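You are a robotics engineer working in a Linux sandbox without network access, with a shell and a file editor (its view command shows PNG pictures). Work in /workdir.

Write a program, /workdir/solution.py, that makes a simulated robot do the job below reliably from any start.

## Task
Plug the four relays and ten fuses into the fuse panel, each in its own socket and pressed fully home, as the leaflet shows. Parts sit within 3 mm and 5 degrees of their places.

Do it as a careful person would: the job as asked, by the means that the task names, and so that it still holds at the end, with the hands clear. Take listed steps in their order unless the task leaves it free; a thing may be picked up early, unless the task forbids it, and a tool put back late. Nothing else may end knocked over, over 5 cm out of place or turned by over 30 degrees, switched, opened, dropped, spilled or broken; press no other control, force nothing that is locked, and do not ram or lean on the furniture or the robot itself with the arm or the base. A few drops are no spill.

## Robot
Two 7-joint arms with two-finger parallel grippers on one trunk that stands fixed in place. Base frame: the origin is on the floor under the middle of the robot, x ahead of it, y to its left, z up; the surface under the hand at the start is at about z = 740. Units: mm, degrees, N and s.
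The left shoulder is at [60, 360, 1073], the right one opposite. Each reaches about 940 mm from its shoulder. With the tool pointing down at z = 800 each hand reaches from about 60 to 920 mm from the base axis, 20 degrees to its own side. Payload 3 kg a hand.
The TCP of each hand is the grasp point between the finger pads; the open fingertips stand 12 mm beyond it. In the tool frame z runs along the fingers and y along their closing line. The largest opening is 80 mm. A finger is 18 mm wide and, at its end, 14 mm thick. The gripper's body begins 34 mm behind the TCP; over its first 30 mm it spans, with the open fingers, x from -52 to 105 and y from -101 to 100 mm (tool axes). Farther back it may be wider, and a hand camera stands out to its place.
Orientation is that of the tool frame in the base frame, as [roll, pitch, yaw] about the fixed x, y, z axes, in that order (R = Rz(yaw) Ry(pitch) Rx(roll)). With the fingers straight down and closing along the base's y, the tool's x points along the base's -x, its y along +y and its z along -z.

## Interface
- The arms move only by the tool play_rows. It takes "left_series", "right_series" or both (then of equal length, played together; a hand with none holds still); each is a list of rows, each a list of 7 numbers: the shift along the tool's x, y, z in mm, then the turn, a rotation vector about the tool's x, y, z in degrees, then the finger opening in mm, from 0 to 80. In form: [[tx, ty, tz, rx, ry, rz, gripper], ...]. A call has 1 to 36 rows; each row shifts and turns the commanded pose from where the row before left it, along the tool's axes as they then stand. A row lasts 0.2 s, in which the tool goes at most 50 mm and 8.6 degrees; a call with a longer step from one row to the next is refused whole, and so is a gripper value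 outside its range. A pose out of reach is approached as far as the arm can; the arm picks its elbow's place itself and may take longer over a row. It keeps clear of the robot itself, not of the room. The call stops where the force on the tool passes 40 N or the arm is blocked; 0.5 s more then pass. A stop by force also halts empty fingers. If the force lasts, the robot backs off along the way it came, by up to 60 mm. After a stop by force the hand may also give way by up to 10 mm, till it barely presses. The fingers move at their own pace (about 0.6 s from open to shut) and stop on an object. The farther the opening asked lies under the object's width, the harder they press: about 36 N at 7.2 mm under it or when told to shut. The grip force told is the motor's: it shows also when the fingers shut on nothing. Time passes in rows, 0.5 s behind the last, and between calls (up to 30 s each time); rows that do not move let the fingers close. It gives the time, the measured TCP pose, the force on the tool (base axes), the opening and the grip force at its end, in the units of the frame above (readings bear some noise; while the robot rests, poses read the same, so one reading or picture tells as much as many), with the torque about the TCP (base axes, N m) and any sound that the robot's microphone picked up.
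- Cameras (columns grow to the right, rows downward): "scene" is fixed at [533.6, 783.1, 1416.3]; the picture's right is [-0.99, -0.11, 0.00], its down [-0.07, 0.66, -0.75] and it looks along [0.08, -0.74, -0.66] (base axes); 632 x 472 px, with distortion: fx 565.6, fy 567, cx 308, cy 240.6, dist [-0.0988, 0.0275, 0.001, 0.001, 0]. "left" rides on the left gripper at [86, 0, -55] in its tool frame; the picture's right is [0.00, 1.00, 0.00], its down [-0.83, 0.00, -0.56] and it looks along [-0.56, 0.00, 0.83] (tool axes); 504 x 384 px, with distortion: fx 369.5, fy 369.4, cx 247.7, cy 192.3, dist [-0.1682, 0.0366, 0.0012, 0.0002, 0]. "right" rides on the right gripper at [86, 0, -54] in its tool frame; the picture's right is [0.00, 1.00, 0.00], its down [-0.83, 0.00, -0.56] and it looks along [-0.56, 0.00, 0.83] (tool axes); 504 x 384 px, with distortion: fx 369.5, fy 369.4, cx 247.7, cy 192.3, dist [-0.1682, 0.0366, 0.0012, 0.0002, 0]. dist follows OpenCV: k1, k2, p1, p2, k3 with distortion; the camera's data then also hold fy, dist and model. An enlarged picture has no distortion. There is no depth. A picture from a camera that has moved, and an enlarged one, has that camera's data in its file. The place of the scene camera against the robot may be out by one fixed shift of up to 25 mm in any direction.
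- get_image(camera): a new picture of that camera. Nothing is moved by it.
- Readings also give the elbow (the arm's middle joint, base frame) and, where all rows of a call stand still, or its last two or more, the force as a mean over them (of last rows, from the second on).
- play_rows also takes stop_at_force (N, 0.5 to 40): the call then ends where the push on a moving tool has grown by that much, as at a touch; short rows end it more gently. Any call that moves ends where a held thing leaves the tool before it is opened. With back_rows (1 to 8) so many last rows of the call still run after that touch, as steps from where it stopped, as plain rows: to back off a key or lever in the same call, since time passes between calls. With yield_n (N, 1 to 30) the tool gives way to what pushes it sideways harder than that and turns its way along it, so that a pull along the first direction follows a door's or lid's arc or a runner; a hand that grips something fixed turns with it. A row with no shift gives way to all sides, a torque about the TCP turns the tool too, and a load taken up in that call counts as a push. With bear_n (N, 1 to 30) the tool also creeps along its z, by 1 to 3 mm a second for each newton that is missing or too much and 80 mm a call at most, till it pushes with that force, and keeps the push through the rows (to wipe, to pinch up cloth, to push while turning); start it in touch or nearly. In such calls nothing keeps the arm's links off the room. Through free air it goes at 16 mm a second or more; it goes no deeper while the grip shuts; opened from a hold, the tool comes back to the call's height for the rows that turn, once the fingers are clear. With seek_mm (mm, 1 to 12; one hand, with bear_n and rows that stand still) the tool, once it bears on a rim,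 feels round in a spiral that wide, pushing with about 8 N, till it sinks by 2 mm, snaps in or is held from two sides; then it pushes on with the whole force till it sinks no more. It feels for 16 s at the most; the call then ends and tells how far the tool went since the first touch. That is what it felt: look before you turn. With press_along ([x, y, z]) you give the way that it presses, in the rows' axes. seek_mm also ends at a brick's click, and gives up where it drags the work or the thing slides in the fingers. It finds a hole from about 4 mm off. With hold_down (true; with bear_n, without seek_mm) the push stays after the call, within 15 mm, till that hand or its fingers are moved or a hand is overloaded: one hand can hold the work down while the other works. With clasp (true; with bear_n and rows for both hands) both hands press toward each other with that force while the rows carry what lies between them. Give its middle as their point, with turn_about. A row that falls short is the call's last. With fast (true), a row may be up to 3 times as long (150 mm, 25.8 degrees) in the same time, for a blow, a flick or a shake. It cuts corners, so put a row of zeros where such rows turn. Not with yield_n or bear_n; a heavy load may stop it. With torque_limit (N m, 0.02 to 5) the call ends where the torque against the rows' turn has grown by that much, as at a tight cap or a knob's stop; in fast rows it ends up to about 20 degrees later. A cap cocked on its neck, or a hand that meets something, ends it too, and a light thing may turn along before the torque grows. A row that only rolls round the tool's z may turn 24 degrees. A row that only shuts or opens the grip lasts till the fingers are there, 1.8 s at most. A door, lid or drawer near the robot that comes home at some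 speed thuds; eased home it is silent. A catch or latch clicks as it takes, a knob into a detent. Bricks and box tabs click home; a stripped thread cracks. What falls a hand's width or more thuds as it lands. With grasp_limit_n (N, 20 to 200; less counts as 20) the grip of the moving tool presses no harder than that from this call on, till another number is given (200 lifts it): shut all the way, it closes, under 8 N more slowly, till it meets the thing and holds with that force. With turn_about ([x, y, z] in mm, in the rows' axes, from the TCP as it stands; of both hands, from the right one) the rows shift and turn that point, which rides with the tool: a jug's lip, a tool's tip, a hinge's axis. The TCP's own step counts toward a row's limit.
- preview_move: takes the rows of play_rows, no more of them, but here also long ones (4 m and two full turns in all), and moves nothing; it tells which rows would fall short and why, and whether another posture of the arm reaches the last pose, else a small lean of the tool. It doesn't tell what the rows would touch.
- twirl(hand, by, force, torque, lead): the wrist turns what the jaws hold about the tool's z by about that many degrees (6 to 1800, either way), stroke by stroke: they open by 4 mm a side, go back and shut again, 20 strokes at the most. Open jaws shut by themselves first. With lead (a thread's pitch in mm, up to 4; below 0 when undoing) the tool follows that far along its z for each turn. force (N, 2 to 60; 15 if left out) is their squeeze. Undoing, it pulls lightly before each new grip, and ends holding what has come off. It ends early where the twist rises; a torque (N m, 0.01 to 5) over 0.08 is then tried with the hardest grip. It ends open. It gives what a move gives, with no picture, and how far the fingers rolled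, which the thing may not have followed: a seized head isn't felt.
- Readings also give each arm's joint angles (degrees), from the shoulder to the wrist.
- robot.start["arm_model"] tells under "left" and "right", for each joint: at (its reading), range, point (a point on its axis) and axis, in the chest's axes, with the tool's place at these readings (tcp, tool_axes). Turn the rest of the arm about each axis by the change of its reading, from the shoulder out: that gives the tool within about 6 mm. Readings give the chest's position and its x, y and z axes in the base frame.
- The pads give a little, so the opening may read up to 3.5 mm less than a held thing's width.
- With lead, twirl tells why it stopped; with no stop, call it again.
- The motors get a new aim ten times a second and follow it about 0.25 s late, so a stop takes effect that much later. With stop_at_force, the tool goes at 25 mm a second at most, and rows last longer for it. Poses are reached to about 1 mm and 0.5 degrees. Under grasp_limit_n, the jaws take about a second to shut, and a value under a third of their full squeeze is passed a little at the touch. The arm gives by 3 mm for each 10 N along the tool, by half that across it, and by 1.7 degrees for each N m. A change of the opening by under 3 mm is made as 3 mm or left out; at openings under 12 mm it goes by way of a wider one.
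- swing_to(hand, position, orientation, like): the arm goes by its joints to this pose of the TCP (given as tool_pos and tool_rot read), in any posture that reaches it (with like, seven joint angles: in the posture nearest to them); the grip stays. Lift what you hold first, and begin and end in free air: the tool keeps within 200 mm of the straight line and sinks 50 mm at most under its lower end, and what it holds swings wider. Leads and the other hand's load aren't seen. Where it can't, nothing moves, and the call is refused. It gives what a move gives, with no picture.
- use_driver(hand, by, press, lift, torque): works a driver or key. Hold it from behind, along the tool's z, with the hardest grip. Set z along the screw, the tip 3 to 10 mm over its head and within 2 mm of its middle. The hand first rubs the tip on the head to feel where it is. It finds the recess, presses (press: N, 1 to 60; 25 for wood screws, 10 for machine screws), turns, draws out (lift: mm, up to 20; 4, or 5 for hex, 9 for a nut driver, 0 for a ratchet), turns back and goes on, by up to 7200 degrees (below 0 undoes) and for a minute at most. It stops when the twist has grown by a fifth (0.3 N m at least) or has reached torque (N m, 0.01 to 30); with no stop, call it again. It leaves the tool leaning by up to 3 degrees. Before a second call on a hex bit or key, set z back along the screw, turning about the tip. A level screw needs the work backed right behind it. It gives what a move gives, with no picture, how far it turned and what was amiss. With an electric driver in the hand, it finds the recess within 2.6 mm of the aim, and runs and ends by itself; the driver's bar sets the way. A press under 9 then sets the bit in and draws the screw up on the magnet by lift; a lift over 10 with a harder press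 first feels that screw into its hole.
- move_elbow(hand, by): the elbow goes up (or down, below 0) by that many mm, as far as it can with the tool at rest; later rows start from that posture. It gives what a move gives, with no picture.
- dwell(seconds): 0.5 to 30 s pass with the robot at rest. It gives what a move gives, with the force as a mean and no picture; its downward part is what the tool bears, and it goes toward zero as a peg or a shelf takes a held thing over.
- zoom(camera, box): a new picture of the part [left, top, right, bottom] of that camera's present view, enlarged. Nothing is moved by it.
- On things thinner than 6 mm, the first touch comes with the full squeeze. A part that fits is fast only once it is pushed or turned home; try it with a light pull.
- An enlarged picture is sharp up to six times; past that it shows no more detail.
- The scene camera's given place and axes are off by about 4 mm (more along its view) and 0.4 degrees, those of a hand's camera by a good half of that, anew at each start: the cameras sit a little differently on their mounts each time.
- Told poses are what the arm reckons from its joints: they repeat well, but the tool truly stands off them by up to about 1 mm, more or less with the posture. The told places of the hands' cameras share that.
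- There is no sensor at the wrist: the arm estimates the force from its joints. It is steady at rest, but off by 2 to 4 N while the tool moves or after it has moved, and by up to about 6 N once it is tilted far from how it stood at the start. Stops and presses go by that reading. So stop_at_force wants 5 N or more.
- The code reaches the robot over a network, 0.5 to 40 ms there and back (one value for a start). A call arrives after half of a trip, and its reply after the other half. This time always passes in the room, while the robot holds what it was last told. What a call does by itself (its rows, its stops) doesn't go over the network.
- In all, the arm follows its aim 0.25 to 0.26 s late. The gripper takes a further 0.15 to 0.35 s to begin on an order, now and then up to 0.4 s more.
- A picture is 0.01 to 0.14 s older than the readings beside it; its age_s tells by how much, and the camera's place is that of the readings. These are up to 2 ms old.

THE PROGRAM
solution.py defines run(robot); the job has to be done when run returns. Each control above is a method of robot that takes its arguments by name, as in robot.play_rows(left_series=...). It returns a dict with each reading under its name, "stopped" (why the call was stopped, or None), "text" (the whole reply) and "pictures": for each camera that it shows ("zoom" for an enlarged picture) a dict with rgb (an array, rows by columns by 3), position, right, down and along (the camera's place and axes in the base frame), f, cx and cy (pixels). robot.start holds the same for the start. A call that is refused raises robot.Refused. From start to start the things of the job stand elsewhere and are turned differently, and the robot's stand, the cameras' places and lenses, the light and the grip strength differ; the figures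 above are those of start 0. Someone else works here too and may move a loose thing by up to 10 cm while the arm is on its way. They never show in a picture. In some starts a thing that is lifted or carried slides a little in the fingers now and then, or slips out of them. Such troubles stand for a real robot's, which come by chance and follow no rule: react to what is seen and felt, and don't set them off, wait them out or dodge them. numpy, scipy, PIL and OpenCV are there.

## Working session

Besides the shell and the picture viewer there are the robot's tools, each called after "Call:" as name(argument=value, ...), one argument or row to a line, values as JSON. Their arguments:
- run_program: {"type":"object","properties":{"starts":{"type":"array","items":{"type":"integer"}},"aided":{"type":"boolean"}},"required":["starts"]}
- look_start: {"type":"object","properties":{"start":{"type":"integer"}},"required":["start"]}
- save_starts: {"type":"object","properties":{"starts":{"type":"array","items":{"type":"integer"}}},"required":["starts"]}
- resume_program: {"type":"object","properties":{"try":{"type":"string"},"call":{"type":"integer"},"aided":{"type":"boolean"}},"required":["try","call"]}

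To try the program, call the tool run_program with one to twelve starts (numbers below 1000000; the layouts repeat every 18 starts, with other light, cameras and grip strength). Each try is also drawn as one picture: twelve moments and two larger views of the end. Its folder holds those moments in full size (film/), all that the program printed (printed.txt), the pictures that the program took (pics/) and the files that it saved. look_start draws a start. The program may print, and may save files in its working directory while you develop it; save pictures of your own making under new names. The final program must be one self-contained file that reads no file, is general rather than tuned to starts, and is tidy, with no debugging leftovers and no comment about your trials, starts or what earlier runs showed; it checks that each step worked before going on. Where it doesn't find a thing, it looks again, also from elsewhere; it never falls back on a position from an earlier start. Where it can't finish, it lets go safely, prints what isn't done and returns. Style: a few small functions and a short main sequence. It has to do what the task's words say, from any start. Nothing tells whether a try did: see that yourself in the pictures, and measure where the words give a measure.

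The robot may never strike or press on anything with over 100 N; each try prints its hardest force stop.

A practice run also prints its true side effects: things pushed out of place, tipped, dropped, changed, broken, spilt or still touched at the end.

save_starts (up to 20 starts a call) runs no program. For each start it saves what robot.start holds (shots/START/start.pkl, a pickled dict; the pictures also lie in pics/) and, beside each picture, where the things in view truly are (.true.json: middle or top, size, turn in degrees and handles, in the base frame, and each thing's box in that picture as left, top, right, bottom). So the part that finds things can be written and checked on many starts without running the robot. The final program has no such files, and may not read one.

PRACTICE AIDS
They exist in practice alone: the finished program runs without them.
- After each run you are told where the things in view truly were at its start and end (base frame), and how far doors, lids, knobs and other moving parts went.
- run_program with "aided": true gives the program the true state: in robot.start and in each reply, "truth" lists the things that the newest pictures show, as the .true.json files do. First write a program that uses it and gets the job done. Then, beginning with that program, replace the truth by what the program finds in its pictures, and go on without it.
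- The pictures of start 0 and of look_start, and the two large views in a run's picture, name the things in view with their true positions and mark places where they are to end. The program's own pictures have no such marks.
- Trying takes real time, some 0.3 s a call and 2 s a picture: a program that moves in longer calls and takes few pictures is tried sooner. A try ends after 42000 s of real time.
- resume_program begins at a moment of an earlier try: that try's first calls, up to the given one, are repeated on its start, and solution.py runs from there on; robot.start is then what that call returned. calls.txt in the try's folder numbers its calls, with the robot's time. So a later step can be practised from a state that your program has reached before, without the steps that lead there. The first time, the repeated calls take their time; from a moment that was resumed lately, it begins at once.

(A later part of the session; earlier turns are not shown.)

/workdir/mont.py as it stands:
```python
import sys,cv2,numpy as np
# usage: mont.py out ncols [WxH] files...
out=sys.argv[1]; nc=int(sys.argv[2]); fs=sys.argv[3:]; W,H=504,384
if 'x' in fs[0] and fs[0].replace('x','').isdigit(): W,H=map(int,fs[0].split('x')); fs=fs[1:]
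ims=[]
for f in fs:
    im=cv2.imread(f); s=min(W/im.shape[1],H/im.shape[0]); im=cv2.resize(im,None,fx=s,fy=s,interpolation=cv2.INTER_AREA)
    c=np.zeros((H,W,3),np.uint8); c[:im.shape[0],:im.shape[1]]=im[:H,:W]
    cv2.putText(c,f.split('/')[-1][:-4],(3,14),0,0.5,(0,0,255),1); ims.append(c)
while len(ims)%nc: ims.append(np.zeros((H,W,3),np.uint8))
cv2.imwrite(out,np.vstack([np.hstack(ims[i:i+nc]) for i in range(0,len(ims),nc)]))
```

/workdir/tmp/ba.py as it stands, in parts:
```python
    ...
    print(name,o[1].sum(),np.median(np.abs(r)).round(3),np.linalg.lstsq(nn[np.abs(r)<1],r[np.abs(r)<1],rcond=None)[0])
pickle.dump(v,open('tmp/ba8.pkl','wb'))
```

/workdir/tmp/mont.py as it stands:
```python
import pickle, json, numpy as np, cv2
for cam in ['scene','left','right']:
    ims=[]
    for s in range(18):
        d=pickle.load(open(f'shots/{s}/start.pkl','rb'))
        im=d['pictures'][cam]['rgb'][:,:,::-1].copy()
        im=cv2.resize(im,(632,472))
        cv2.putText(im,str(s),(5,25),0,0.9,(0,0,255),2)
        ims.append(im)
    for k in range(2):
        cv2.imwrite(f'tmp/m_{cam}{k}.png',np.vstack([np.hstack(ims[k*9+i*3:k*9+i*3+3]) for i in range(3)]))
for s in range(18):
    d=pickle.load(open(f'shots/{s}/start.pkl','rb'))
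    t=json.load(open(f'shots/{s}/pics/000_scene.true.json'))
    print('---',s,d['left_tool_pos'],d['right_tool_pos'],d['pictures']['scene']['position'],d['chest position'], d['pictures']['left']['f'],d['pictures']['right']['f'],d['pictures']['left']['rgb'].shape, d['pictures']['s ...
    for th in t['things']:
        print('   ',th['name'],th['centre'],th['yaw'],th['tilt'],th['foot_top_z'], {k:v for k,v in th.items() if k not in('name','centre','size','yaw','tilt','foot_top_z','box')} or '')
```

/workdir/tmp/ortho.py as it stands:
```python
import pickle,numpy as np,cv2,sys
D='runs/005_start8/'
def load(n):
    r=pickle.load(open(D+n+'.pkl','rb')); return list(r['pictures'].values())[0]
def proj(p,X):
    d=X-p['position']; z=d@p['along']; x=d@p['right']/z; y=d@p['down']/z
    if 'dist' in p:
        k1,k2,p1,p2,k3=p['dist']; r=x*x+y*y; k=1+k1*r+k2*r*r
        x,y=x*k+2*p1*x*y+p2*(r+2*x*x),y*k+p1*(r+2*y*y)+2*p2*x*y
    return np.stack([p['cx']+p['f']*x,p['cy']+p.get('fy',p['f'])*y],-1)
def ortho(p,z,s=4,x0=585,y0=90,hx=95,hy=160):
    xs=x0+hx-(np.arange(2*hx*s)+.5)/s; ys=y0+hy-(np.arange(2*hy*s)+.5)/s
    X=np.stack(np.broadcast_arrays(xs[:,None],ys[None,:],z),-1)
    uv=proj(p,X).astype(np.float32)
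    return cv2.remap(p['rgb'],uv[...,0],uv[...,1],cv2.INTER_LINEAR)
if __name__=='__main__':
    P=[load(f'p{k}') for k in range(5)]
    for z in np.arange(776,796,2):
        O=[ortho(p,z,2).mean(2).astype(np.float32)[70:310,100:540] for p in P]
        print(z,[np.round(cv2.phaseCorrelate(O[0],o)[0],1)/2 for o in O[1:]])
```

```bash
cd /workdir; D=$(ls -d runs/* | tail -1); grep -v '^right_\|^chest\|_elbow\|^go left' $D/printed.txt | cut -c1-260; python3 mont.py tmp/v.png 2 $D/a_left.png $D/s_scene.png $D/b*.png
```

```text
go right [ 450. -450. 1050.] err [-0.5 -0.3 -0.5] [ 0.1 -0.1  0.1] None t 2.4 [0.9, -0.9, -0.7] [-1.5, -25.0, -11.1, 147.2, -5.4, 57.4, -8.9] []
a 6.0 [584.7, 101.0, 830.4] [-179.9, 0.2, -90.1] [0.2, -1.0, 1.0] 0.0 24.8 None
zero 7.5 [585.2, 100.2, 830.5] [-179.9, 0.2, -90.1] [0.7, -1.1, 0.6] 0.0 25.1 None
zero 8.2 [585.1, 100.2, 830.3] [-179.9, 0.2, -90.1] [0.7, -1.2, 0.6] 0.0 24.4 None
again 9.0 [584.8, 100.5, 829.8] [179.7, -0.2, -90.0] [-0.3, -0.2, 0.5] 0.0 25.1 None
again 9.7 [585.3, 100.5, 830.0] [-179.9, 0.1, -90.0] [0.3, -1.2, -0.2] 0.0 25.4 None
again 10.4 [585.0, 99.4, 830.1] [-179.9, 0.1, -90.0] [0.0, -2.6, 0.0] 0.0 25.0 None
+.3x 11.1 [584.9, 99.0, 830.3] [-179.9, 0.1, -90.1] [-0.4, -1.0, 0.2] 0.0 24.9 None
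+.3x 11.8 [584.9, 98.7, 830.2] [-179.9, 0.1, -90.0] [0.0, -1.4, 0.6] 0.0 25.4 None
+.3x 12.5 [584.9, 98.4, 830.4] [-180.0, 0.0, -90.1] [-0.1, -0.9, 0.8] 0.0 24.8 None
+.3x 13.2 [584.9, 98.2, 830.3] [-179.9, 0.0, -90.0] [-0.3, 0.1, 0.3] 0.0 24.9 None
-.3x 13.9 [585.0, 97.9, 830.3] [-179.9, 0.1, -90.1] [-0.2, -0.3, -0.3] 0.0 25.0 None
-.3x 14.6 [584.6, 98.7, 830.4] [-179.9, 0.1, -90.1] [-0.5, -0.7, 0.6] 0.0 25.2 None
-.3x 15.3 [585.1, 98.9, 830.2] [-179.9, 0.1, -90.1] [-0.3, -0.9, 0.4] 0.0 24.6 None
-.3x 16.0 [585.1, 98.9, 830.2] [-179.9, 0.1, -90.1] [-0.3, -1.0, 0.4] 0.0 24.9 None
+.3y 16.7 [585.0, 99.0, 830.3] [-179.9, 0.1, -90.1] [-0.5, -0.6, 0.8] 0.0 25.1 None
+.3y 17.4 [584.9, 98.9, 830.1] [-179.9, 0.1, -90.1] [-0.4, -0.7, 0.8] 0.0 25.6 None
+.3y 18.1 [584.9, 98.9, 830.2] [-179.9, 0.1, -90.1] [-0.5, -0.7, 0.8] 0.0 24.9 None
-.3y 18.8 [584.9, 98.9, 830.2] [-179.9, 0.1, -90.1] [-0.5, -0.7, 0.8] 0.0 25.0 None
-.3y 19.5 [584.9, 98.9, 830.2] [-179.9, 0.1, -90.1] [-0.5, -0.6, 0.8] 0.0 24.9 None
-.3y 20.2 [584.9, 98.9, 830.2] [-179.9, 0.1, -90.1] [-0.4, -0.7, 0.8] 0.0 25.4 None
dwell 22.7 [584.9, 98.9, 830.2] [-179.9, 0.1, -90.1] [-0.4, -0.6, 0.8] 0.0 25.1 None
down5 23.4 [585.0, 98.9, 824.8] [-179.9, 0.1, -90.1] [0.4, -1.1, 0.1] 0.0 24.9 None
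down5 24.1 [585.1, 98.7, 820.2] [-179.9, 0.1, -90.1] [0.2, -1.7, 0.6] 0.0 24.7 None
down5 24.8 [585.1, 99.5, 815.3] [-180.0, 0.1, -90.1] [1.1, -0.4, 0.7] 0.0 24.8 None
touch 27.0 [584.4, 98.9, 802.5] [-180.0, 0.1, -90.1] [0.0, -1.6, 1.2] 0.0 24.8 stopped in row 8 (left hand): the force on the tool changed by as much as was asked; the commanded pose now lies on the row's line, as far along as the tool got
time: 27.0
left_tool_pos: [584.4, 98.9, 802.5]
left_tool_rot: [-180.0, 0.1, -90.1]
left_contact_force: [0.0, -1.6, 1.2]
left_wrist_torque: [0.3, 0.06, 0.02]
left_grip_width: 0.0
left_grip_force: 24.8
left_joint angles: [38.2, 31.8, -11.2, 118.6, 11.4, 30.6, 108.7]
left joints allow a turn about the tool's z of: [360.0, -40.0]
stopped in row 8 (left hand): the force on the tool changed by as much as was asked; the commanded pose now lies on the row's line, as far along as the tool got
zero 27.9 [584.4, 98.9, 802.5] [-180.0, 0.1, -90.1] [0.0, -1.8, 1.4] 0.0 25.0 None
zero 28.8 [584.5, 98.9, 802.5] [-179.9, 0.1, -90.1] [0.0, -1.5, 1.2] 0.0 24.7 None
push 29.9 [584.7, 99.0, 802.5] [-180.0, 0.1, -90.1] [-2.5, -2.5, 3.7] 0.0 25.2 None
push 31.0 [584.7, 99.0, 802.5] [-180.0, 0.1, -90.0] [-1.8, -1.2, 5.6] 0.0 24.8 None
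push 32.1 [584.7, 99.0, 802.5] [-180.0, 0.1, -90.0] [-2.7, -0.9, 7.9] 0.0 25.7 None
push 33.2 [584.7, 99.0, 802.5] [-180.0, 0.1, -90.0] [-3.5, -0.3, 10.1] 0.0 25.0 None
bear 34.7 [584.7, 99.0, 802.5] [-180.0, 0.1, -90.0] [-9.3, 2.8, 25.5] 0.0 25.5 None
time: 34.7
left_tool_pos: [584.7, 99.0, 802.5]
left_tool_rot: [-180.0, 0.1, -90.0]
left_contact_force: [-9.3, 2.8, 25.5]
left_mean force: [-8.73, 2.47, 23.88]
left_wrist_torque: [0.45, 0.29, 0.02]
left_grip_width: 0.0
left_grip_force: 25.5
left_joint angles: [38.1, 32.0, -11.2, 118.3, 11.5, 30.8, 108.6]
left joints allow a turn about the tool's z of: [360.0, -40.0]
zero 35.6 [584.7, 99.0, 802.5] [-180.0, 0.1, -90.0] [-9.3, 2.8, 25.6] 0.0 24.7 None
up 36.9 [585.0, 99.3, 832.0] [-179.9, 0.1, -90.1] [0.8, -1.0, -0.2] 0.0 25.4 None
touch table 43.1 [440.2, 130.1, 752.2] [179.7, 0.1, -179.9] [0.4, -0.2, 1.5] 0.0 24.9 stopped in row 9 (left hand): the force on the tool changed by as much as was asked; the commanded pose now lies on the row's line, as far along as the tool got
push 44.2 [440.2, 130.1, 752.2] [179.8, 0.1, -179.9] [0.2, -0.1, 3.5] 0.0 25.1 None
push 45.3 [440.2, 130.1, 752.2] [179.8, 0.1, -179.9] [-0.6, 0.6, 6.2] 0.0 24.7 None
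push 46.4 [440.2, 130.1, 752.2] [179.8, 0.0, -179.9] [-1.3, 1.0, 8.9] 0.0 25.1 None
push 47.5 [440.2, 130.1, 752.2] [179.8, 0.0, -179.9] [-2.0, 1.6, 11.6] 0.0 24.4 None
swing 52.9 [480.2, 129.8, 900.2] [179.1, -79.8, 1.0] [-2.3, -0.3, -0.6] 79.8 0.0 None
time: 52.9
left_tool_pos: [480.2, 129.8, 900.2]
left_tool_rot: [179.1, -79.8, 1.0]
left_contact_force: [-2.3, -0.3, -0.6]
left_wrist_torque: [0.17, -0.18, 0.09]
left_grip_width: 79.8
left_grip_force: 0.0
left_joint angles: [52.9, 9.9, -10.0, 154.9, -133.8, 67.7, -9.8]
every row is in reach
swing 60.9 [560.2, 129.5, 879.8] [180.0, 9.9, -90.1] [-1.1, -0.4, 1.2] 39.8 0.1 None
[92.3, 46.1, -68.4, 121.0, 43.4, 53.3, 88.6] 9.125447988510132
swing 64.8 [559.7, 129.8, 879.6] [179.8, 10.1, 89.9] [0.8, -1.2, 0.7] 39.8 0.0 None
[126.4, -67.7, -99.3, 124.5, -71.6, 60.9, -25.3] 12.95745587348938
```

View /workdir/tmp/v.png

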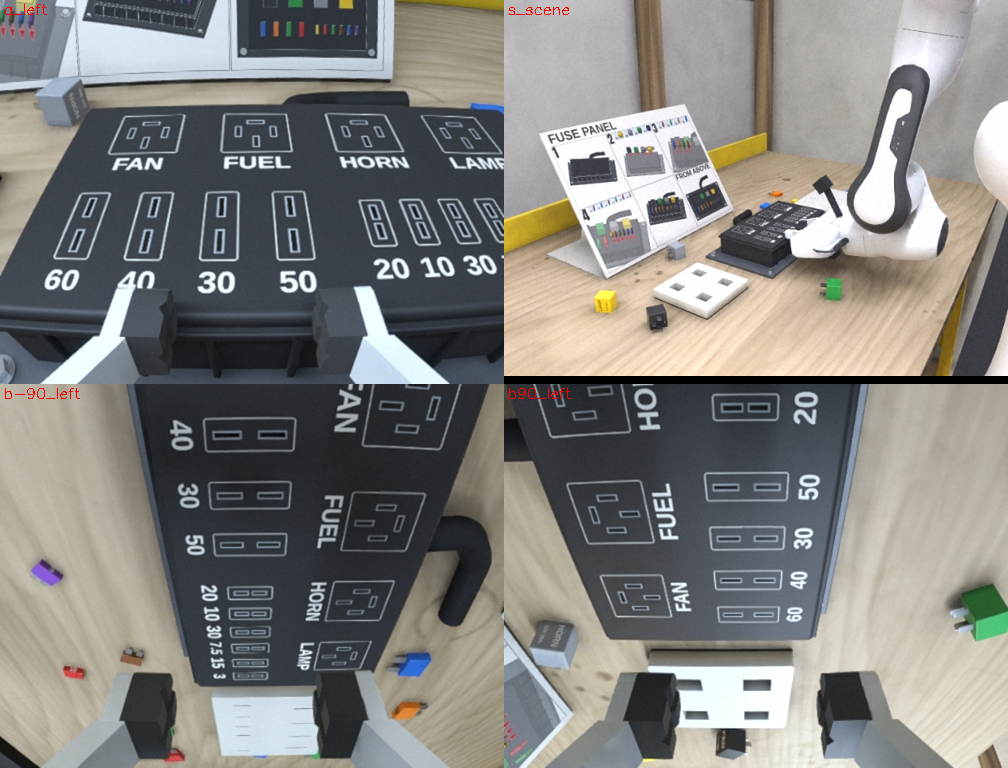

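```bash
cd /workdir; cat > tmp/o3.py <<'E'
import sys; sys.path.insert(0,'tmp')
from ortho import *
from scipy.spatial.transform import Rotation as Rot
v=pickle.load(open('tmp/ba8.pkl','rb')); he=v[21:27]
def T6(v):
    T=np.eye(4);T[:3,:3]=Rot.from_rotvec(v[3:],degrees=True).as_matrix();T[:3,3]=v[:3];return T
def cam(p):
    C=np.eye(4);C[:3,:3]=np.stack([p['right'],p['down'],p['along']],1);C[:3,3]=p['position']
    C=C@T6(he); q=dict(p); q['position']=C[:3,3];q['right'],q['down'],q['along']=C[:3,:3].T; return q
def draw(n,z):
    o=ortho(cam(load(n)),z,2.5 and 2,x0=585+40,y0=100,hx=140,hy=170)[:,:,::-1].copy()
    o=cv2.resize(o,None,fx=1.25,fy=1.25); s=2.5
    for y in range(-160,161,20): cv2.line(o,(int((170-y)*s),0),(int((170-y)*s),700),(0,0,255)); cv2.putText(o,str(y),(int((170-y)*s)+2,12),0,.4,(0,0,255))
    for x in range(-80,181,20): cv2.line(o,(0,int((180-x)*s)),(850,int((180-x)*s)),(0,0,255)); cv2.putText(o,str(x),(2,int((180-x)*s)-2),0,.4,(0,0,255))
    cv2.putText(o,f'{n} z={z}',(600,680),0,.8,(255,0,0),2)
    return o
cv2.imwrite('tmp/v.png',np.vstack([np.hstack([draw('p1',746),draw('p0',755)]),np.hstack([draw('p3',755),draw('p2',755)])]))
import json
print([t for t in json.load(open('shots/8/pics/000_scene.true.json'))['things'] if t['name']=='leaflet'])
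E
python3 tmp/o3.py
```

```text
[{'name': 'leaflet', 'centre': [860.0, 213.0, 873.0], 'size': [420.0, 193.0, 265.0], 'yaw': -89.0, 'tilt': 0, 'foot_top_z': [740.0, 1005.0], 'box': [44, 130, 288, 353]}]
```

View /workdir/tmp/v.png

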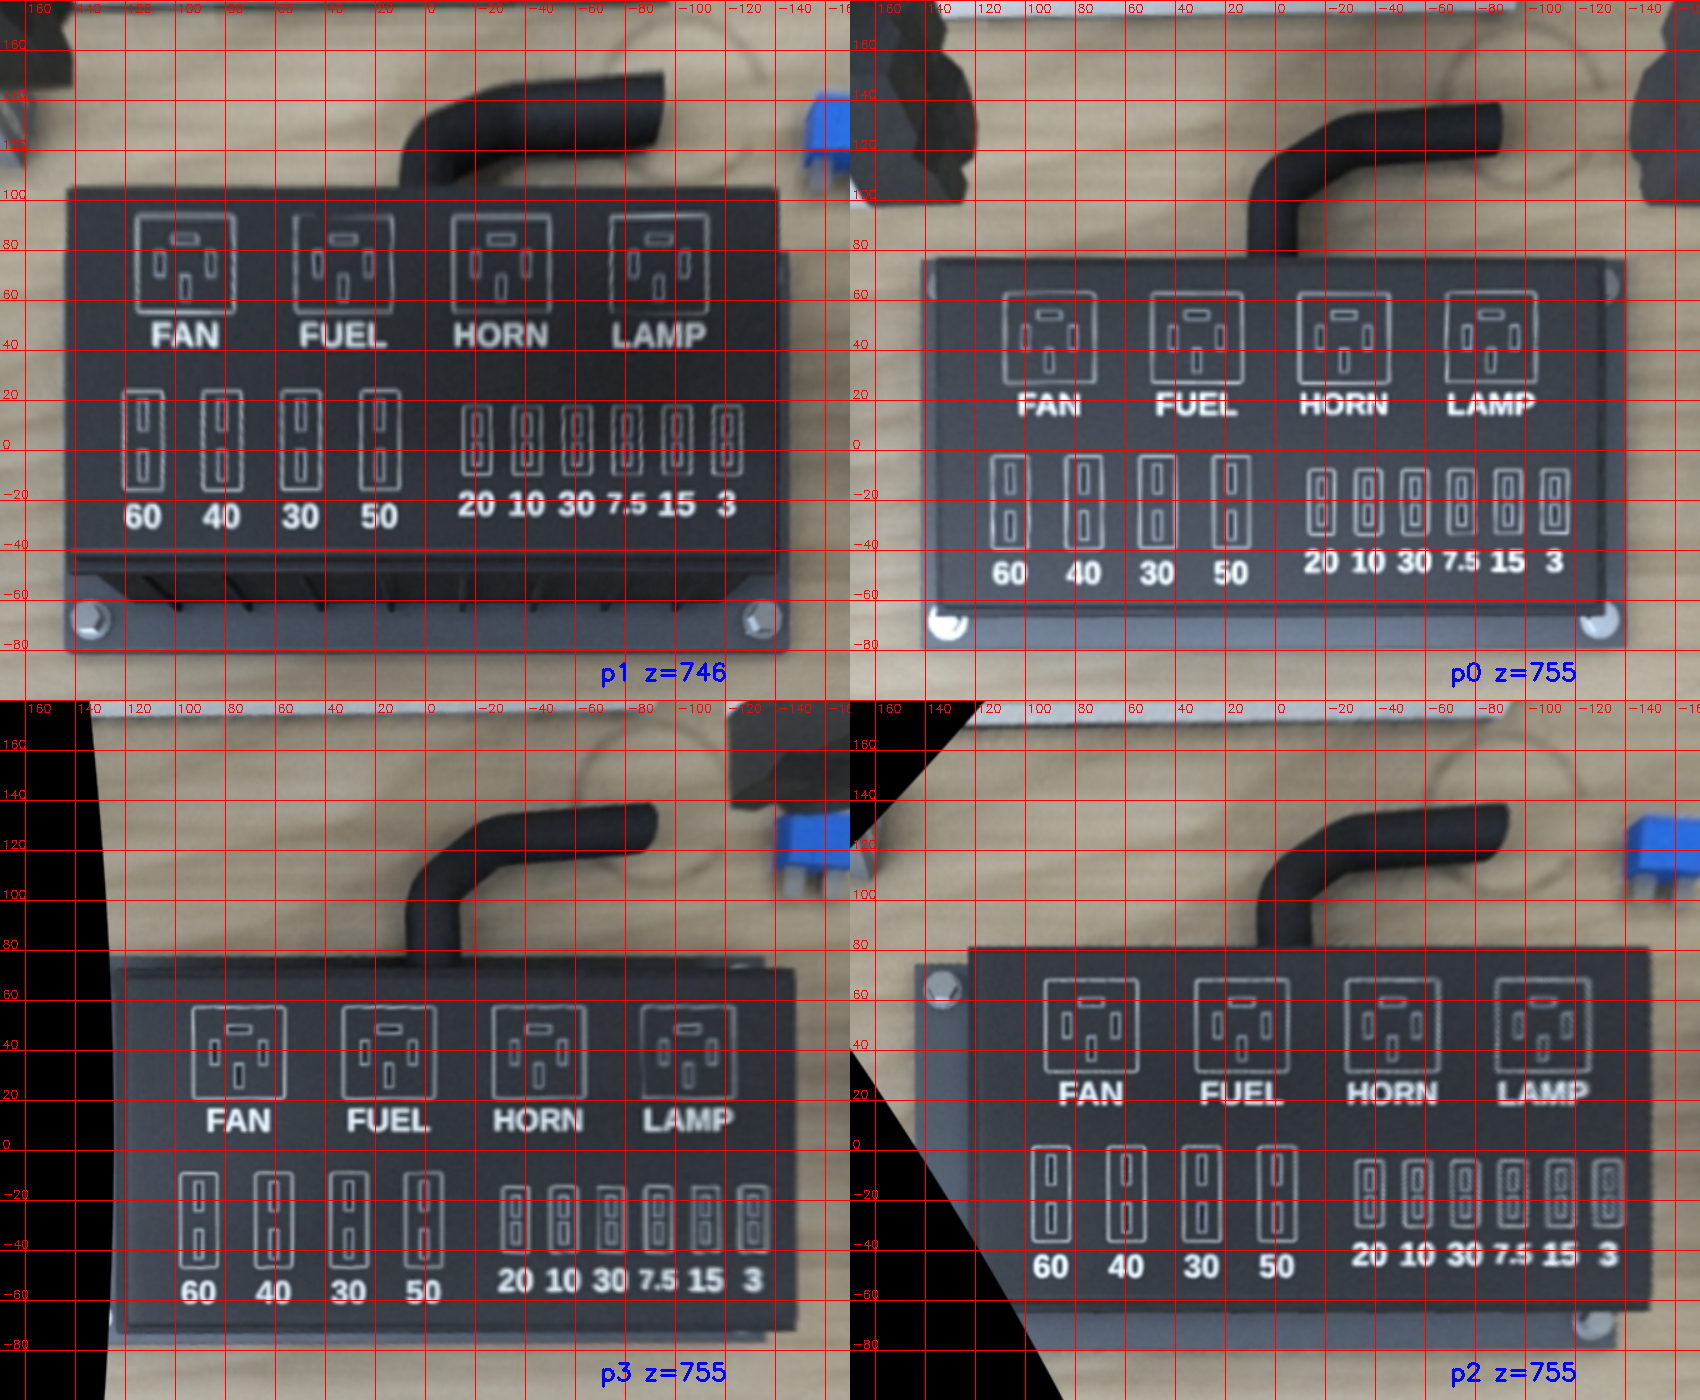

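Call:
save_starts(
  starts=[18,19,25,28,32,43,100,101],
)

```text
shots/18: start.pkl, pics/000_scene.true.json, pics/000_right.true.json, pics/000_left.true.json
shots/19: start.pkl, pics/000_scene.true.json, pics/000_right.true.json, pics/000_left.true.json
shots/25: start.pkl, pics/000_scene.true.json, pics/000_right.true.json, pics/000_left.true.json
shots/28: start.pkl, pics/000_scene.true.json, pics/000_right.true.json, pics/000_left.true.json
shots/32: start.pkl, pics/000_scene.true.json, pics/000_right.true.json, pics/000_left.true.json
shots/43: start.pkl, pics/000_scene.true.json, pics/000_right.true.json, pics/000_left.true.json
shots/100: start.pkl, pics/000_scene.true.json, pics/000_right.true.json, pics/000_left.true.json
shots/101: start.pkl, pics/000_scene.true.json, pics/000_right.true.json, pics/000_left.true.json
```

```bash
cd /workdir; python3 - <<'E'
import json,pickle,numpy as np
for s in (18,19,25,28,32,43,100,101):
    a={t['name']:t for t in json.load(open(f'shots/{s}/pics/000_scene.true.json'))['things']}
    b={t['name']:t for t in json.load(open(f'shots/{s%18}/pics/000_scene.true.json'))['things']}
    print(s,s%18,[(n,(np.array(a[n]['centre'])-b[n]['centre']).tolist(),a[n]['yaw']-b[n]['yaw']) for n in a if n in b and (a[n]['centre']!=b[n]['centre'] or a[n]['yaw']!=b[n]['yaw'])], a.get('leaflet'))
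    d=pickle.load(open(f'shots/{s}/start.pkl','rb')); print('   ',d['left_tool_pos'],d['pictures']['left']['f'],d['pictures']['left']['cx'],d['pictures']['left']['dist'],d['pictures']['scene']['position'])
E
python3 mont.py tmp/v.png 4 shots/{18,19,25,28,32,43,100,101}/pics/000_right.png shots/{7,10,14,3}/pics/000_right.png
```

```text
18 0 [] None
    [512.4, 188.0, 1024.7] 369.5 247.7 [-0.1682  0.0366  0.0012  0.0002  0.    ] [ 611.1  908.5 1072.9]
19 1 [] None
    [550.4, 246.0, 1056.3] 369.5 247.7 [-0.1682  0.0366  0.0012  0.0002  0.    ] [ 263.4  811.7 1057.7]
25 7 [] None
    [644.2, 204.6, 1033.0] 369.5 247.7 [-0.1682  0.0366  0.0012  0.0002  0.    ] [  94.9  583.7 1393.5]
28 10 [] None
    [479.1, 214.3, 1046.6] 369.5 247.7 [-0.1682  0.0366  0.0012  0.0002  0.    ] [ 467.8  689.8 1436.6]
32 14 [('black relay', [-1.0, 0.0, 0.0], 0.0), ('grey relay', [0.0, 1.0, 0.0], 0.0), ('yellow relay', [-1.0, 0.0, 0.0], 0.0), ('red blade fuse', [1.0, 1.0, 0.0], 0.0), ('brown blade fuse', [0.0, 1.0, 0.0], 0.0), ('purple blade fuse', [-1.0, 0.0, 0.0], 0.0)] None
    [483.8, 331.9, 1038.0] 369.5 247.7 [-0.1682  0.0366  0.0012  0.0002  0.    ] [ -22.7  828.9 1190.5]
43 7 [] None
    [521.3, 209.9, 1040.9] 369.5 247.7 [-0.1682  0.0366  0.0012  0.0002  0.    ] [ -10.5 -610.9 1268.2]
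100 10 [] None
    [491.9, 168.0, 999.6] 369.5 247.7 [-0.1682  0.0366  0.0012  0.0002  0.    ] [ 409.1 -110.2 1814. ]
101 11 [] None
    [503.8, 257.8, 1091.9] 369.5 247.7 [-0.1682  0.0366  0.0012  0.0002  0.    ] [ 451.2  869.4 1228.1]
```

View /workdir/tmp/v.png

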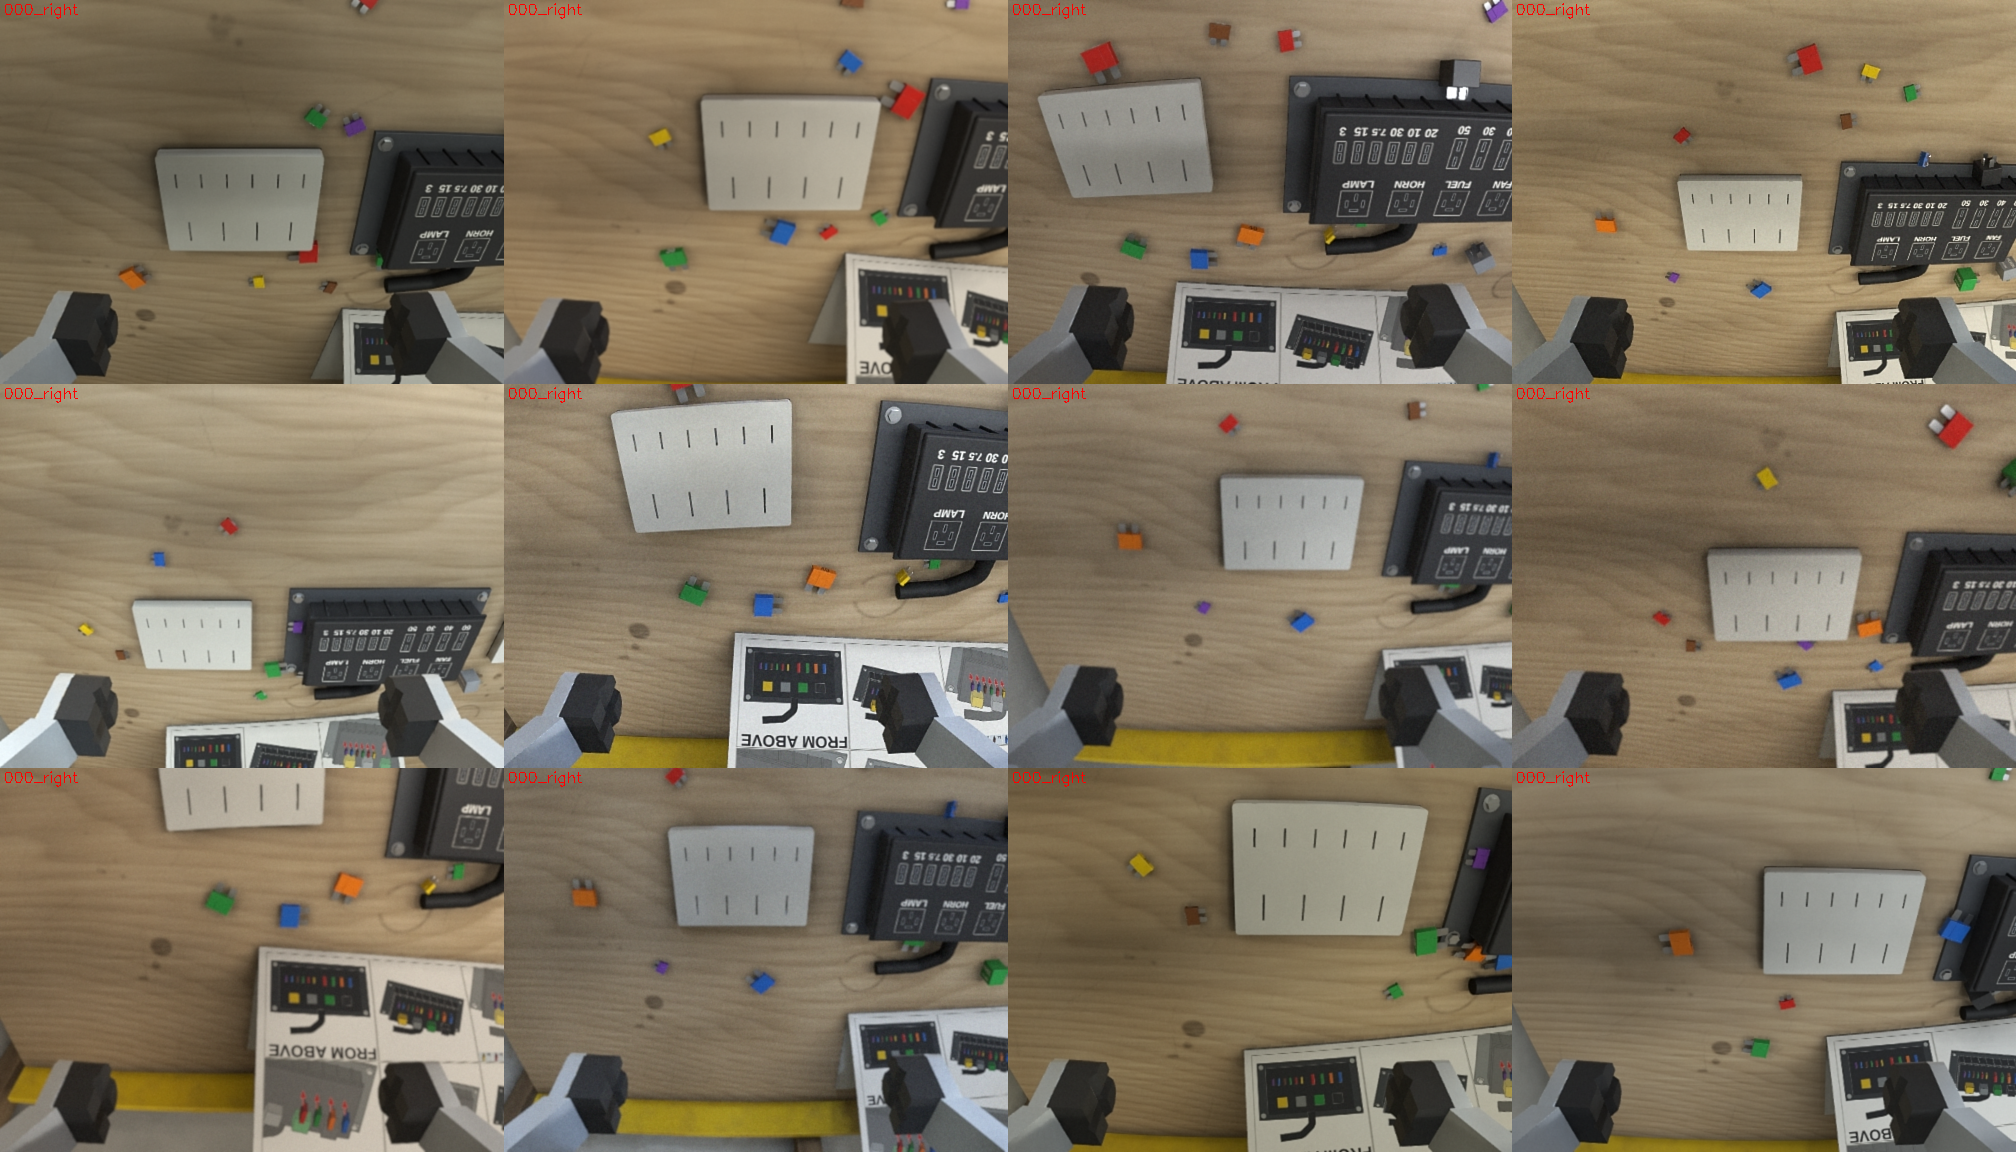

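```bash
cd /workdir; mkdir -p src; cat > src/a_geo.py <<'E'
import itertools
from collections import namedtuple

import cv2
import numpy as np
from numpy.linalg import inv, norm
from scipy.ndimage import gaussian_filter1d
from scipy.optimize import least_squares
from scipy.spatial.transform import Rotation

# ---------------------------------------------------------------- poses and boxes

UP = np.array([0.0, 0.0, 1.0])


def shift(x=0.0, y=0.0, z=0.0):
    pose = np.eye(4)
    pose[:3, 3] = x, y, z
    return pose


def turn(x=0.0, y=0.0, z=0.0):
    """A pose from a rotation vector in degrees."""
    pose = np.eye(4)
    pose[:3, :3] = Rotation.from_rotvec([x, y, z], degrees=True).as_matrix()
    return pose


def twist(six):
    return shift(*six[:3]) @ turn(*six[3:6])


def untwist(pose):
    return np.r_[pose[:3, 3], Rotation.from_matrix(pose[:3, :3]).as_rotvec(degrees=True)]


def apply(pose, points):
    return np.asarray(points, float) @ pose[:3, :3].T + pose[:3, 3]


def unit(vectors):
    return vectors / (norm(vectors, axis=-1, keepdims=True) + 1e-9)


def hand_pose(position, yaw, lean):
    """Fingers down and camera toward the robot, then leant (camera up) and turned."""
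    return shift(*position) @ turn(z=yaw) @ turn(y=lean + 180)


Box = namedtuple("Box", "pose half")


def box(x, y, z):
    """A box from its three (low, high) ranges."""
    low, high = np.array([x, y, z], float).T
    return Box(shift(*(low + high) / 2), (high - low) / 2)


def placed(pose, boxes):
    return [Box(pose @ b.pose, b.half) for b in boxes]


def gap(points, boxes):
    """The signed distance of each point from the nearest box."""
    least = np.full(points.shape[:-1], 1e3)
    for b in boxes:
        out = np.abs((points - b.pose[:3, 3]) @ b.pose[:3, :3]) - b.half
        least = np.minimum(least, norm(np.maximum(out, 0), axis=-1) + np.minimum(out.max(-1), 0))
    return least


def hidden(points, eye, boxes):
    """Which points have a box between them and the eye."""
    found = np.zeros(points.shape[:-1], bool)
    for b in boxes:
        start = (points - b.pose[:3, 3]) @ b.pose[:3, :3]
        way = (eye - points) @ b.pose[:3, :3] + 1e-9
        one, two = (-b.half - start) / way, (b.half - start) / way
        enter, leave = np.minimum(one, two).max(-1), np.maximum(one, two).min(-1)
        found |= (enter < leave) & (leave > 0) & (enter < 1)
    return found


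class Chain:
    """The kinematics of one arm, for many postures at once."""

    def __init__(self, start, hand):
        model, chest = start["arm_model"][hand], np.array(start["chest position"])
        self.at, self.axes = np.array(model["at"]), unit(np.array(model["axis"]))
        self.low, self.high = np.array(model["range"]).T
        self.points = np.array(model["point"]) + chest
        self.tool = shift(*(np.array(model["tcp"]) + chest))
        self.tool[:3, :3] = Rotation.from_matrix(np.array(model["tool_axes"]).T).as_matrix()
        self.crosses = np.cross(np.eye(3), self.axes[:, None])

    def forward(self, joints):
        """The joints' points and axes, and the tool's pose."""
        angles = np.radians(joints - self.at)[..., None, None]
        turns = np.eye(3) + np.sin(angles) * self.crosses + (1 - np.cos(angles)) * (self.crosses @ self.crosses)
        steps = np.tile(np.eye(4), (len(joints), 7, 1, 1))
        steps[..., :3, :3] = turns
        steps[..., :3, 3] = self.points - (turns @ self.points[..., None])[..., 0]
        for k in range(1, 7):
            steps[:, k] = steps[:, k - 1] @ steps[:, k]
        points = (steps[..., :3, :3] @ self.points[..., None])[..., 0] + steps[..., :3, 3]
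        return points, (steps[..., :3, :3] @ self.axes[..., None])[..., 0], steps[:, 6] @ self.tool

    def strain(self, joints):
        """Per joint: a cost that rises near its limits, and the slope of that cost."""
        room = np.stack([joints - self.low, self.high - joints])
        near = np.exp(-room / 12)
        off = (joints - [0, 0, 0, 100, 0, 70, 0]) / [150, 120, 90, 200, 120, 400, 600]
        slope = (near[1] - near[0]) / 3 + 2 * off / [150, 120, 90, 200, 120, 400, 600]
        return 4 * near.sum(0) + off ** 2, slope

    def solve(self, goals, seeds, rounds=45):
        """Postures that put the tool at the goals, and their cost (inf where there is none)."""
        joints = np.array(seeds, float)
        for left in range(rounds, -1, -1):
            points, axes, tools = self.forward(joints)
            askew = Rotation.from_matrix(goals[:, :3, :3] @ tools[:, :3, :3].transpose(0, 2, 1)).as_rotvec()
            error = np.hstack([(goals[:, :3, 3] - tools[:, :3, 3]) / 300, askew])
            if left == 0:
                break
            rates = np.concatenate([np.cross(axes, tools[:, None, :3, 3] - points) / 300, axes], 2)
            back = rates @ inv(rates.transpose(0, 2, 1) @ rates + 1e-3 * np.eye(6))
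            ease = -np.clip(10 * self.strain(joints)[1], -0.3, 0.3) * (left > 6)
            step = ease + (back @ (error - (ease[:, None] @ rates)[:, 0])[..., None])[..., 0]
            step /= np.maximum(1, np.abs(step).max(1, keepdims=True) / 0.5)
            joints = np.clip(joints + np.degrees(step), self.low + 3, self.high - 3)
        return joints, np.where(norm(error, axis=1) < 2e-3, self.strain(joints)[0].sum(1), np.inf)
E
cat > tmp/ik.py <<'E'
import sys,pickle,time; sys.path.insert(0,'src')
from a_geo import *
np.set_printoptions(precision=0,suppress=True,linewidth=200)
st=pickle.load(open('shots/0/start.pkl','rb'))
C={h:Chain(st,h) for h in ('left','right')}
print(C['left'].forward(np.array([[52.9, 9.9, -10.0, 154.9, -133.8, 67.7, -9.8]]))[2].round(2))
seeds=np.array([[a,20,-a*.5,110,b,c,d] for a in (10,70) for b,c in ((0,60),(60,140),(-60,140),(120,70),(-120,70)) for d in (-160,-50,60)],float)
def best(h,T,n=1):
    q,c=C[h].solve(np.tile(T,(len(seeds),1,1)),seeds); o=np.argsort(c); out=[]
    for i in o:
        if np.isfinite(c[i]) and all(np.abs(q[i]-q[j]).max()>30 for j in out): out.append(i)
    return '  '.join(f"{q[i]} c{c[i]:.1f} wz{C[h].forward(q[i:i+1])[0][0,4,2]:.0f}" for i in out[:n])
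t=time.time()
for px,py in [(585,-50),(585,100),(735,-50),(735,50),(685,150)]:
    print('panel',px,py)
    for h in C:
        y=py+(60 if h=='left' else -60)
        print(' ',h,'stage',best(h,hand_pose([px-63,y,800],180,78),3))
        for name,x,ys in (('relay',34,(78,-78)),('fuse',-24,(92,14,-18,-100))):
          for y in ys:
            print('    ',name,y,'+90',best(h,hand_pose([px+x,py+y,815],90,-12)),'   -90',best(h,hand_pose([px+x,py+y,815],-90,-12)) if name=='fuse' else '')
print(time.time()-t)
E
python3 tmp/ik.py
```

```text
[[[  0.   0.   1. 480.]
  [  0.  -1.   0. 130.]
  [  1.   0.  -0. 900.]
  [  0.   0.   0.   1.]]]
panel 585 -50
  left stage [  59.   37.   -9.  128. -124.   65.  -10.] c1.6 wz928
     relay 78 +90 [ 61.  46. -32.  97.  17.  50. 114.] c3.2 wz1025    -90 
     relay -78 +90     -90 
     fuse 92 +90 [ 71.  41. -38. 111.  20.  45. 113.] c3.0 wz1025    -90 [ 19.  30.  12. 122.  11.  23. -71.] c0.2 wz1012
     fuse 14 +90     -90 [ 26.  35.  12. 112.   7.  26. -61.] c0.2 wz1009
     fuse -18 +90     -90 [ 29.  38.  11. 108.   6.  28. -58.] c0.2 wz1008
     fuse -100 +90     -90 [ 36.  45.  10.  94.   3.  33. -50.] c0.3 wz1006
  right stage [  52.   32.  -10.  140. -135.   69.   -2.] c2.1 wz929
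     relay 78 +90 [ 24.  41.  10. 101.   7.  32. -64.] c0.2 wz1009    -90 
     relay -78 +90 [ 12.  32.  10. 118.  13.  28. -82.] c0.2 wz1015    -90 
     fuse 92 +90 [ 26.  36.  12. 111.   7.  26. -60.] c0.2 wz1008    -90 
     fuse 14 +90 [ 20.  30.  12. 121.  11.  24. -70.] c0.2 wz1011    -90 [ 70.  41. -37. 110.  20.  45. 114.] c3.2 wz1025
     fuse -18 +90 [ 17.  29.  12. 124.  13.  23. -74.] c0.3 wz1012    -90 [ 72.  40. -40. 115.  22.  43. 110.] c2.5 wz1024
     fuse -100 +90 [ 11.  25.  10. 130.  19.  22. -86.] c0.3 wz1016    -90 [ 74.  39. -47. 123.  28.  39.  98.] c1.5 wz1020
panel 585 100
  left stage [  49.   31.  -12.  145. -141.   70.    2.] c2.6 wz929
     relay 78 +90 [ 62.  42. -43. 114.  25.  41.  96.] c1.3 wz1019    -90 
     relay -78 +90 [ 61.  47. -32.  96.  17.  50. 115.] c3.4 wz1025    -90 
     fuse 92 +90 [ 74.  39. -50. 127.  31.  37.  92.] c1.3 wz1018    -90 [  8.  23.   9. 133.  21.  22. -93.] c0.3 wz1018
     fuse 14 +90 [ 73.  39. -44. 120.  25.  40. 104.] c1.9 wz1022    -90 [ 14.  26.  11. 128.  16.  22. -81.] c0.3 wz1015
     fuse -18 +90 [ 72.  39. -41. 116.  23.  42. 108.] c2.3 wz1023    -90 [ 16.  28.  12. 125.  14.  23. -76.] c0.3 wz1013
     fuse -100 +90     -90 [ 23.  33.  12. 117.   9.  25. -65.] c0.2 wz1010
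  right stage [  61.   40.   -7.  121. -119.   64.  -14.] c1.5 wz926
     relay 78 +90 [ 37.  56.   8.  73.   4.  44. -52.] c0.5 wz1006    -90 
     relay -78 +90 [ 24.  40.  10. 102.   7.  32. -65.] c0.2 wz1010    -90 
     fuse 92 +90 [ 39.  50.   9.  84.   3.  37. -47.] c0.4 wz1005    -90 
     fuse 14 +90 [ 33.  42.  11. 100.   4.  31. -53.] c0.3 wz1007    -90 
     fuse -18 +90 [ 30.  39.  11. 106.   5.  29. -56.] c0.2 wz1007    -90 
     fuse -100 +90 [ 23.  33.  12. 117.   9.  25. -65.] c0.2 wz1010    -90 
panel 735 -50
  left stage [  50.   48.  -14.  105. -131.   51.  -13.] c1.8 wz927
     relay 78 +90     -90 
     relay -78 +90     -90 
     fuse 92 +90 [ 45.  56. -24.  74.  11.  59. 114.] c3.2 wz1025    -90 [ 18.  48.   8.  87.   8.  41. -73.] c0.3 wz1012
     fuse 14 +90     -90 [ 24.  54.   7.  75.   7.  45. -66.] c0.4 wz1010
     fuse -18 +90     -90 [ 27.  58.   7.  69.   6.  48. -64.] c0.5 wz1009
     fuse -100 +90     -90 [ 34.  75.   6.  36.   5.  61. -57.] c1.4 wz1008
  right stage [  40.   42.  -11.  117. -145.   56.   -6.] c2.5 wz929
     relay 78 +90 [ 24.  68.   5.  51.   7.  57. -68.] c0.8 wz1011    -90 
     relay -78 +90 [ 12.  53.   6.  78.   9.  47. -81.] c0.3 wz1015    -90 
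     fuse 92 +90 [ 25.  55.   7.  74.   7.  45. -66.] c0.4 wz1010    -90 
     fuse 14 +90 [ 19.  48.   8.  86.   8.  41. -72.] c0.3 wz1012    -90 [ 45.  57. -24.  73.  11.  59. 114.] c3.3 wz1025
     fuse -18 +90 [ 16.  46.   8.  90.   9.  40. -75.] c0.3 wz1013    -90 [ 46.  54. -26.  79.  13.  56. 111.] c2.6 wz1024
     fuse -100 +90 [  9.  42.   8.  97.  11.  38. -83.] c0.2 wz1015    -90 [ 46.  50. -31.  90.  17.  51. 102.] c1.5 wz1021
panel 735 50
  left stage [  40.   42.  -11.  117. -145.   56.   -6.] c2.5 wz929
     relay 78 +90 [ 35.  60. -23.  67.  10.  60. 107.] c2.1 wz1023    -90 
     relay -78 +90     -90 
     fuse 92 +90 [ 46.  51. -31.  89.  16.  51. 103.] c1.6 wz1022    -90 [ 10.  43.   8.  97.  10.  38. -83.] c0.2 wz1015
     fuse 14 +90 [ 46.  55. -26.  78.  12.  57. 112.] c2.7 wz1024    -90 [ 16.  47.   8.  90.   9.  40. -75.] c0.3 wz1013
     fuse -18 +90 [ 45.  57. -23.  72.  11.  60. 115.] c3.4 wz1025    -90 [ 19.  49.   8.  86.   8.  41. -72.] c0.3 wz1012
     fuse -100 +90     -90 [ 26.  56.   7.  73.   7.  46. -65.] c0.4 wz1010
  right stage [  50.   48.  -14.  105. -131.   51.  -13.] c1.8 wz927
     relay 78 +90     -90 
     relay -78 +90 [ 19.  60.   6.  64.   8.  51. -72.] c0.5 wz1012    -90 
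     fuse 92 +90 [ 33.  72.   6.  43.   5.  59. -58.] c1.1 wz1008    -90 
     fuse 14 +90 [ 27.  58.   7.  70.   6.  47. -64.] c0.5 wz1009    -90 
     fuse -18 +90 [ 24.  54.   7.  76.   7.  45. -67.] c0.4 wz1010    -90 
     fuse -100 +90 [ 17.  47.   8.  88.   8.  40. -74.] c0.3 wz1012    -90 [ 45.  56. -25.  76.  12.  58. 113.] c3.0 wz1025
panel 685 150
  left stage [  34.   35.  -12.  134. -155.   64.    1.] c4.0 wz929
     relay 78 +90 [ 43.  49. -34.  95.  19.  47.  94.] c1.0 wz1019    -90 
     relay -78 +90 [ 44.  55. -25.  77.  12.  57. 111.] c2.6 wz1024    -90 
     fuse 92 +90 [ 53.  44. -41. 110.  25.  41.  90.] c1.0 wz1018    -90 [  2.  33.   7. 114.  15.  32. -94.] c0.2 wz1019
     fuse 14 +90 [ 55.  45. -38. 104.  21.  45.  99.] c1.3 wz1020    -90 [  8.  35.   9. 111.  13.  32. -85.] c0.2 wz1016
     fuse -18 +90 [ 55.  46. -36. 101.  20.  47. 103.] c1.6 wz1022    -90 [ 11.  36.   9. 109.  12.  32. -82.] c0.2 wz1015
     fuse -100 +90 [ 54.  49. -30.  90.  16.  52. 112.] c2.8 wz1024    -90 [ 17.  41.   9. 101.   9.  34. -73.] c0.2 wz1012
  right stage [  59.   51.  -13.   99. -117.   53.  -22.] c1.5 wz923
     relay 78 +90     -90 
     relay -78 +90 [ 27.  60.   6.  64.   6.  49. -64.] c0.5 wz1009    -90 
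     fuse 92 +90     -90 
     fuse 14 +90 [ 36.  62.   6.  62.   5.  49. -55.] c0.6 wz1007    -90 
     fuse -18 +90 [ 33.  57.   7.  71.   5.  45. -57.] c0.5 wz1007    -90 
     fuse -100 +90 [ 26.  48.   9.  88.   6.  38. -64.] c0.3 wz1009    -90 
2.274609088897705
```

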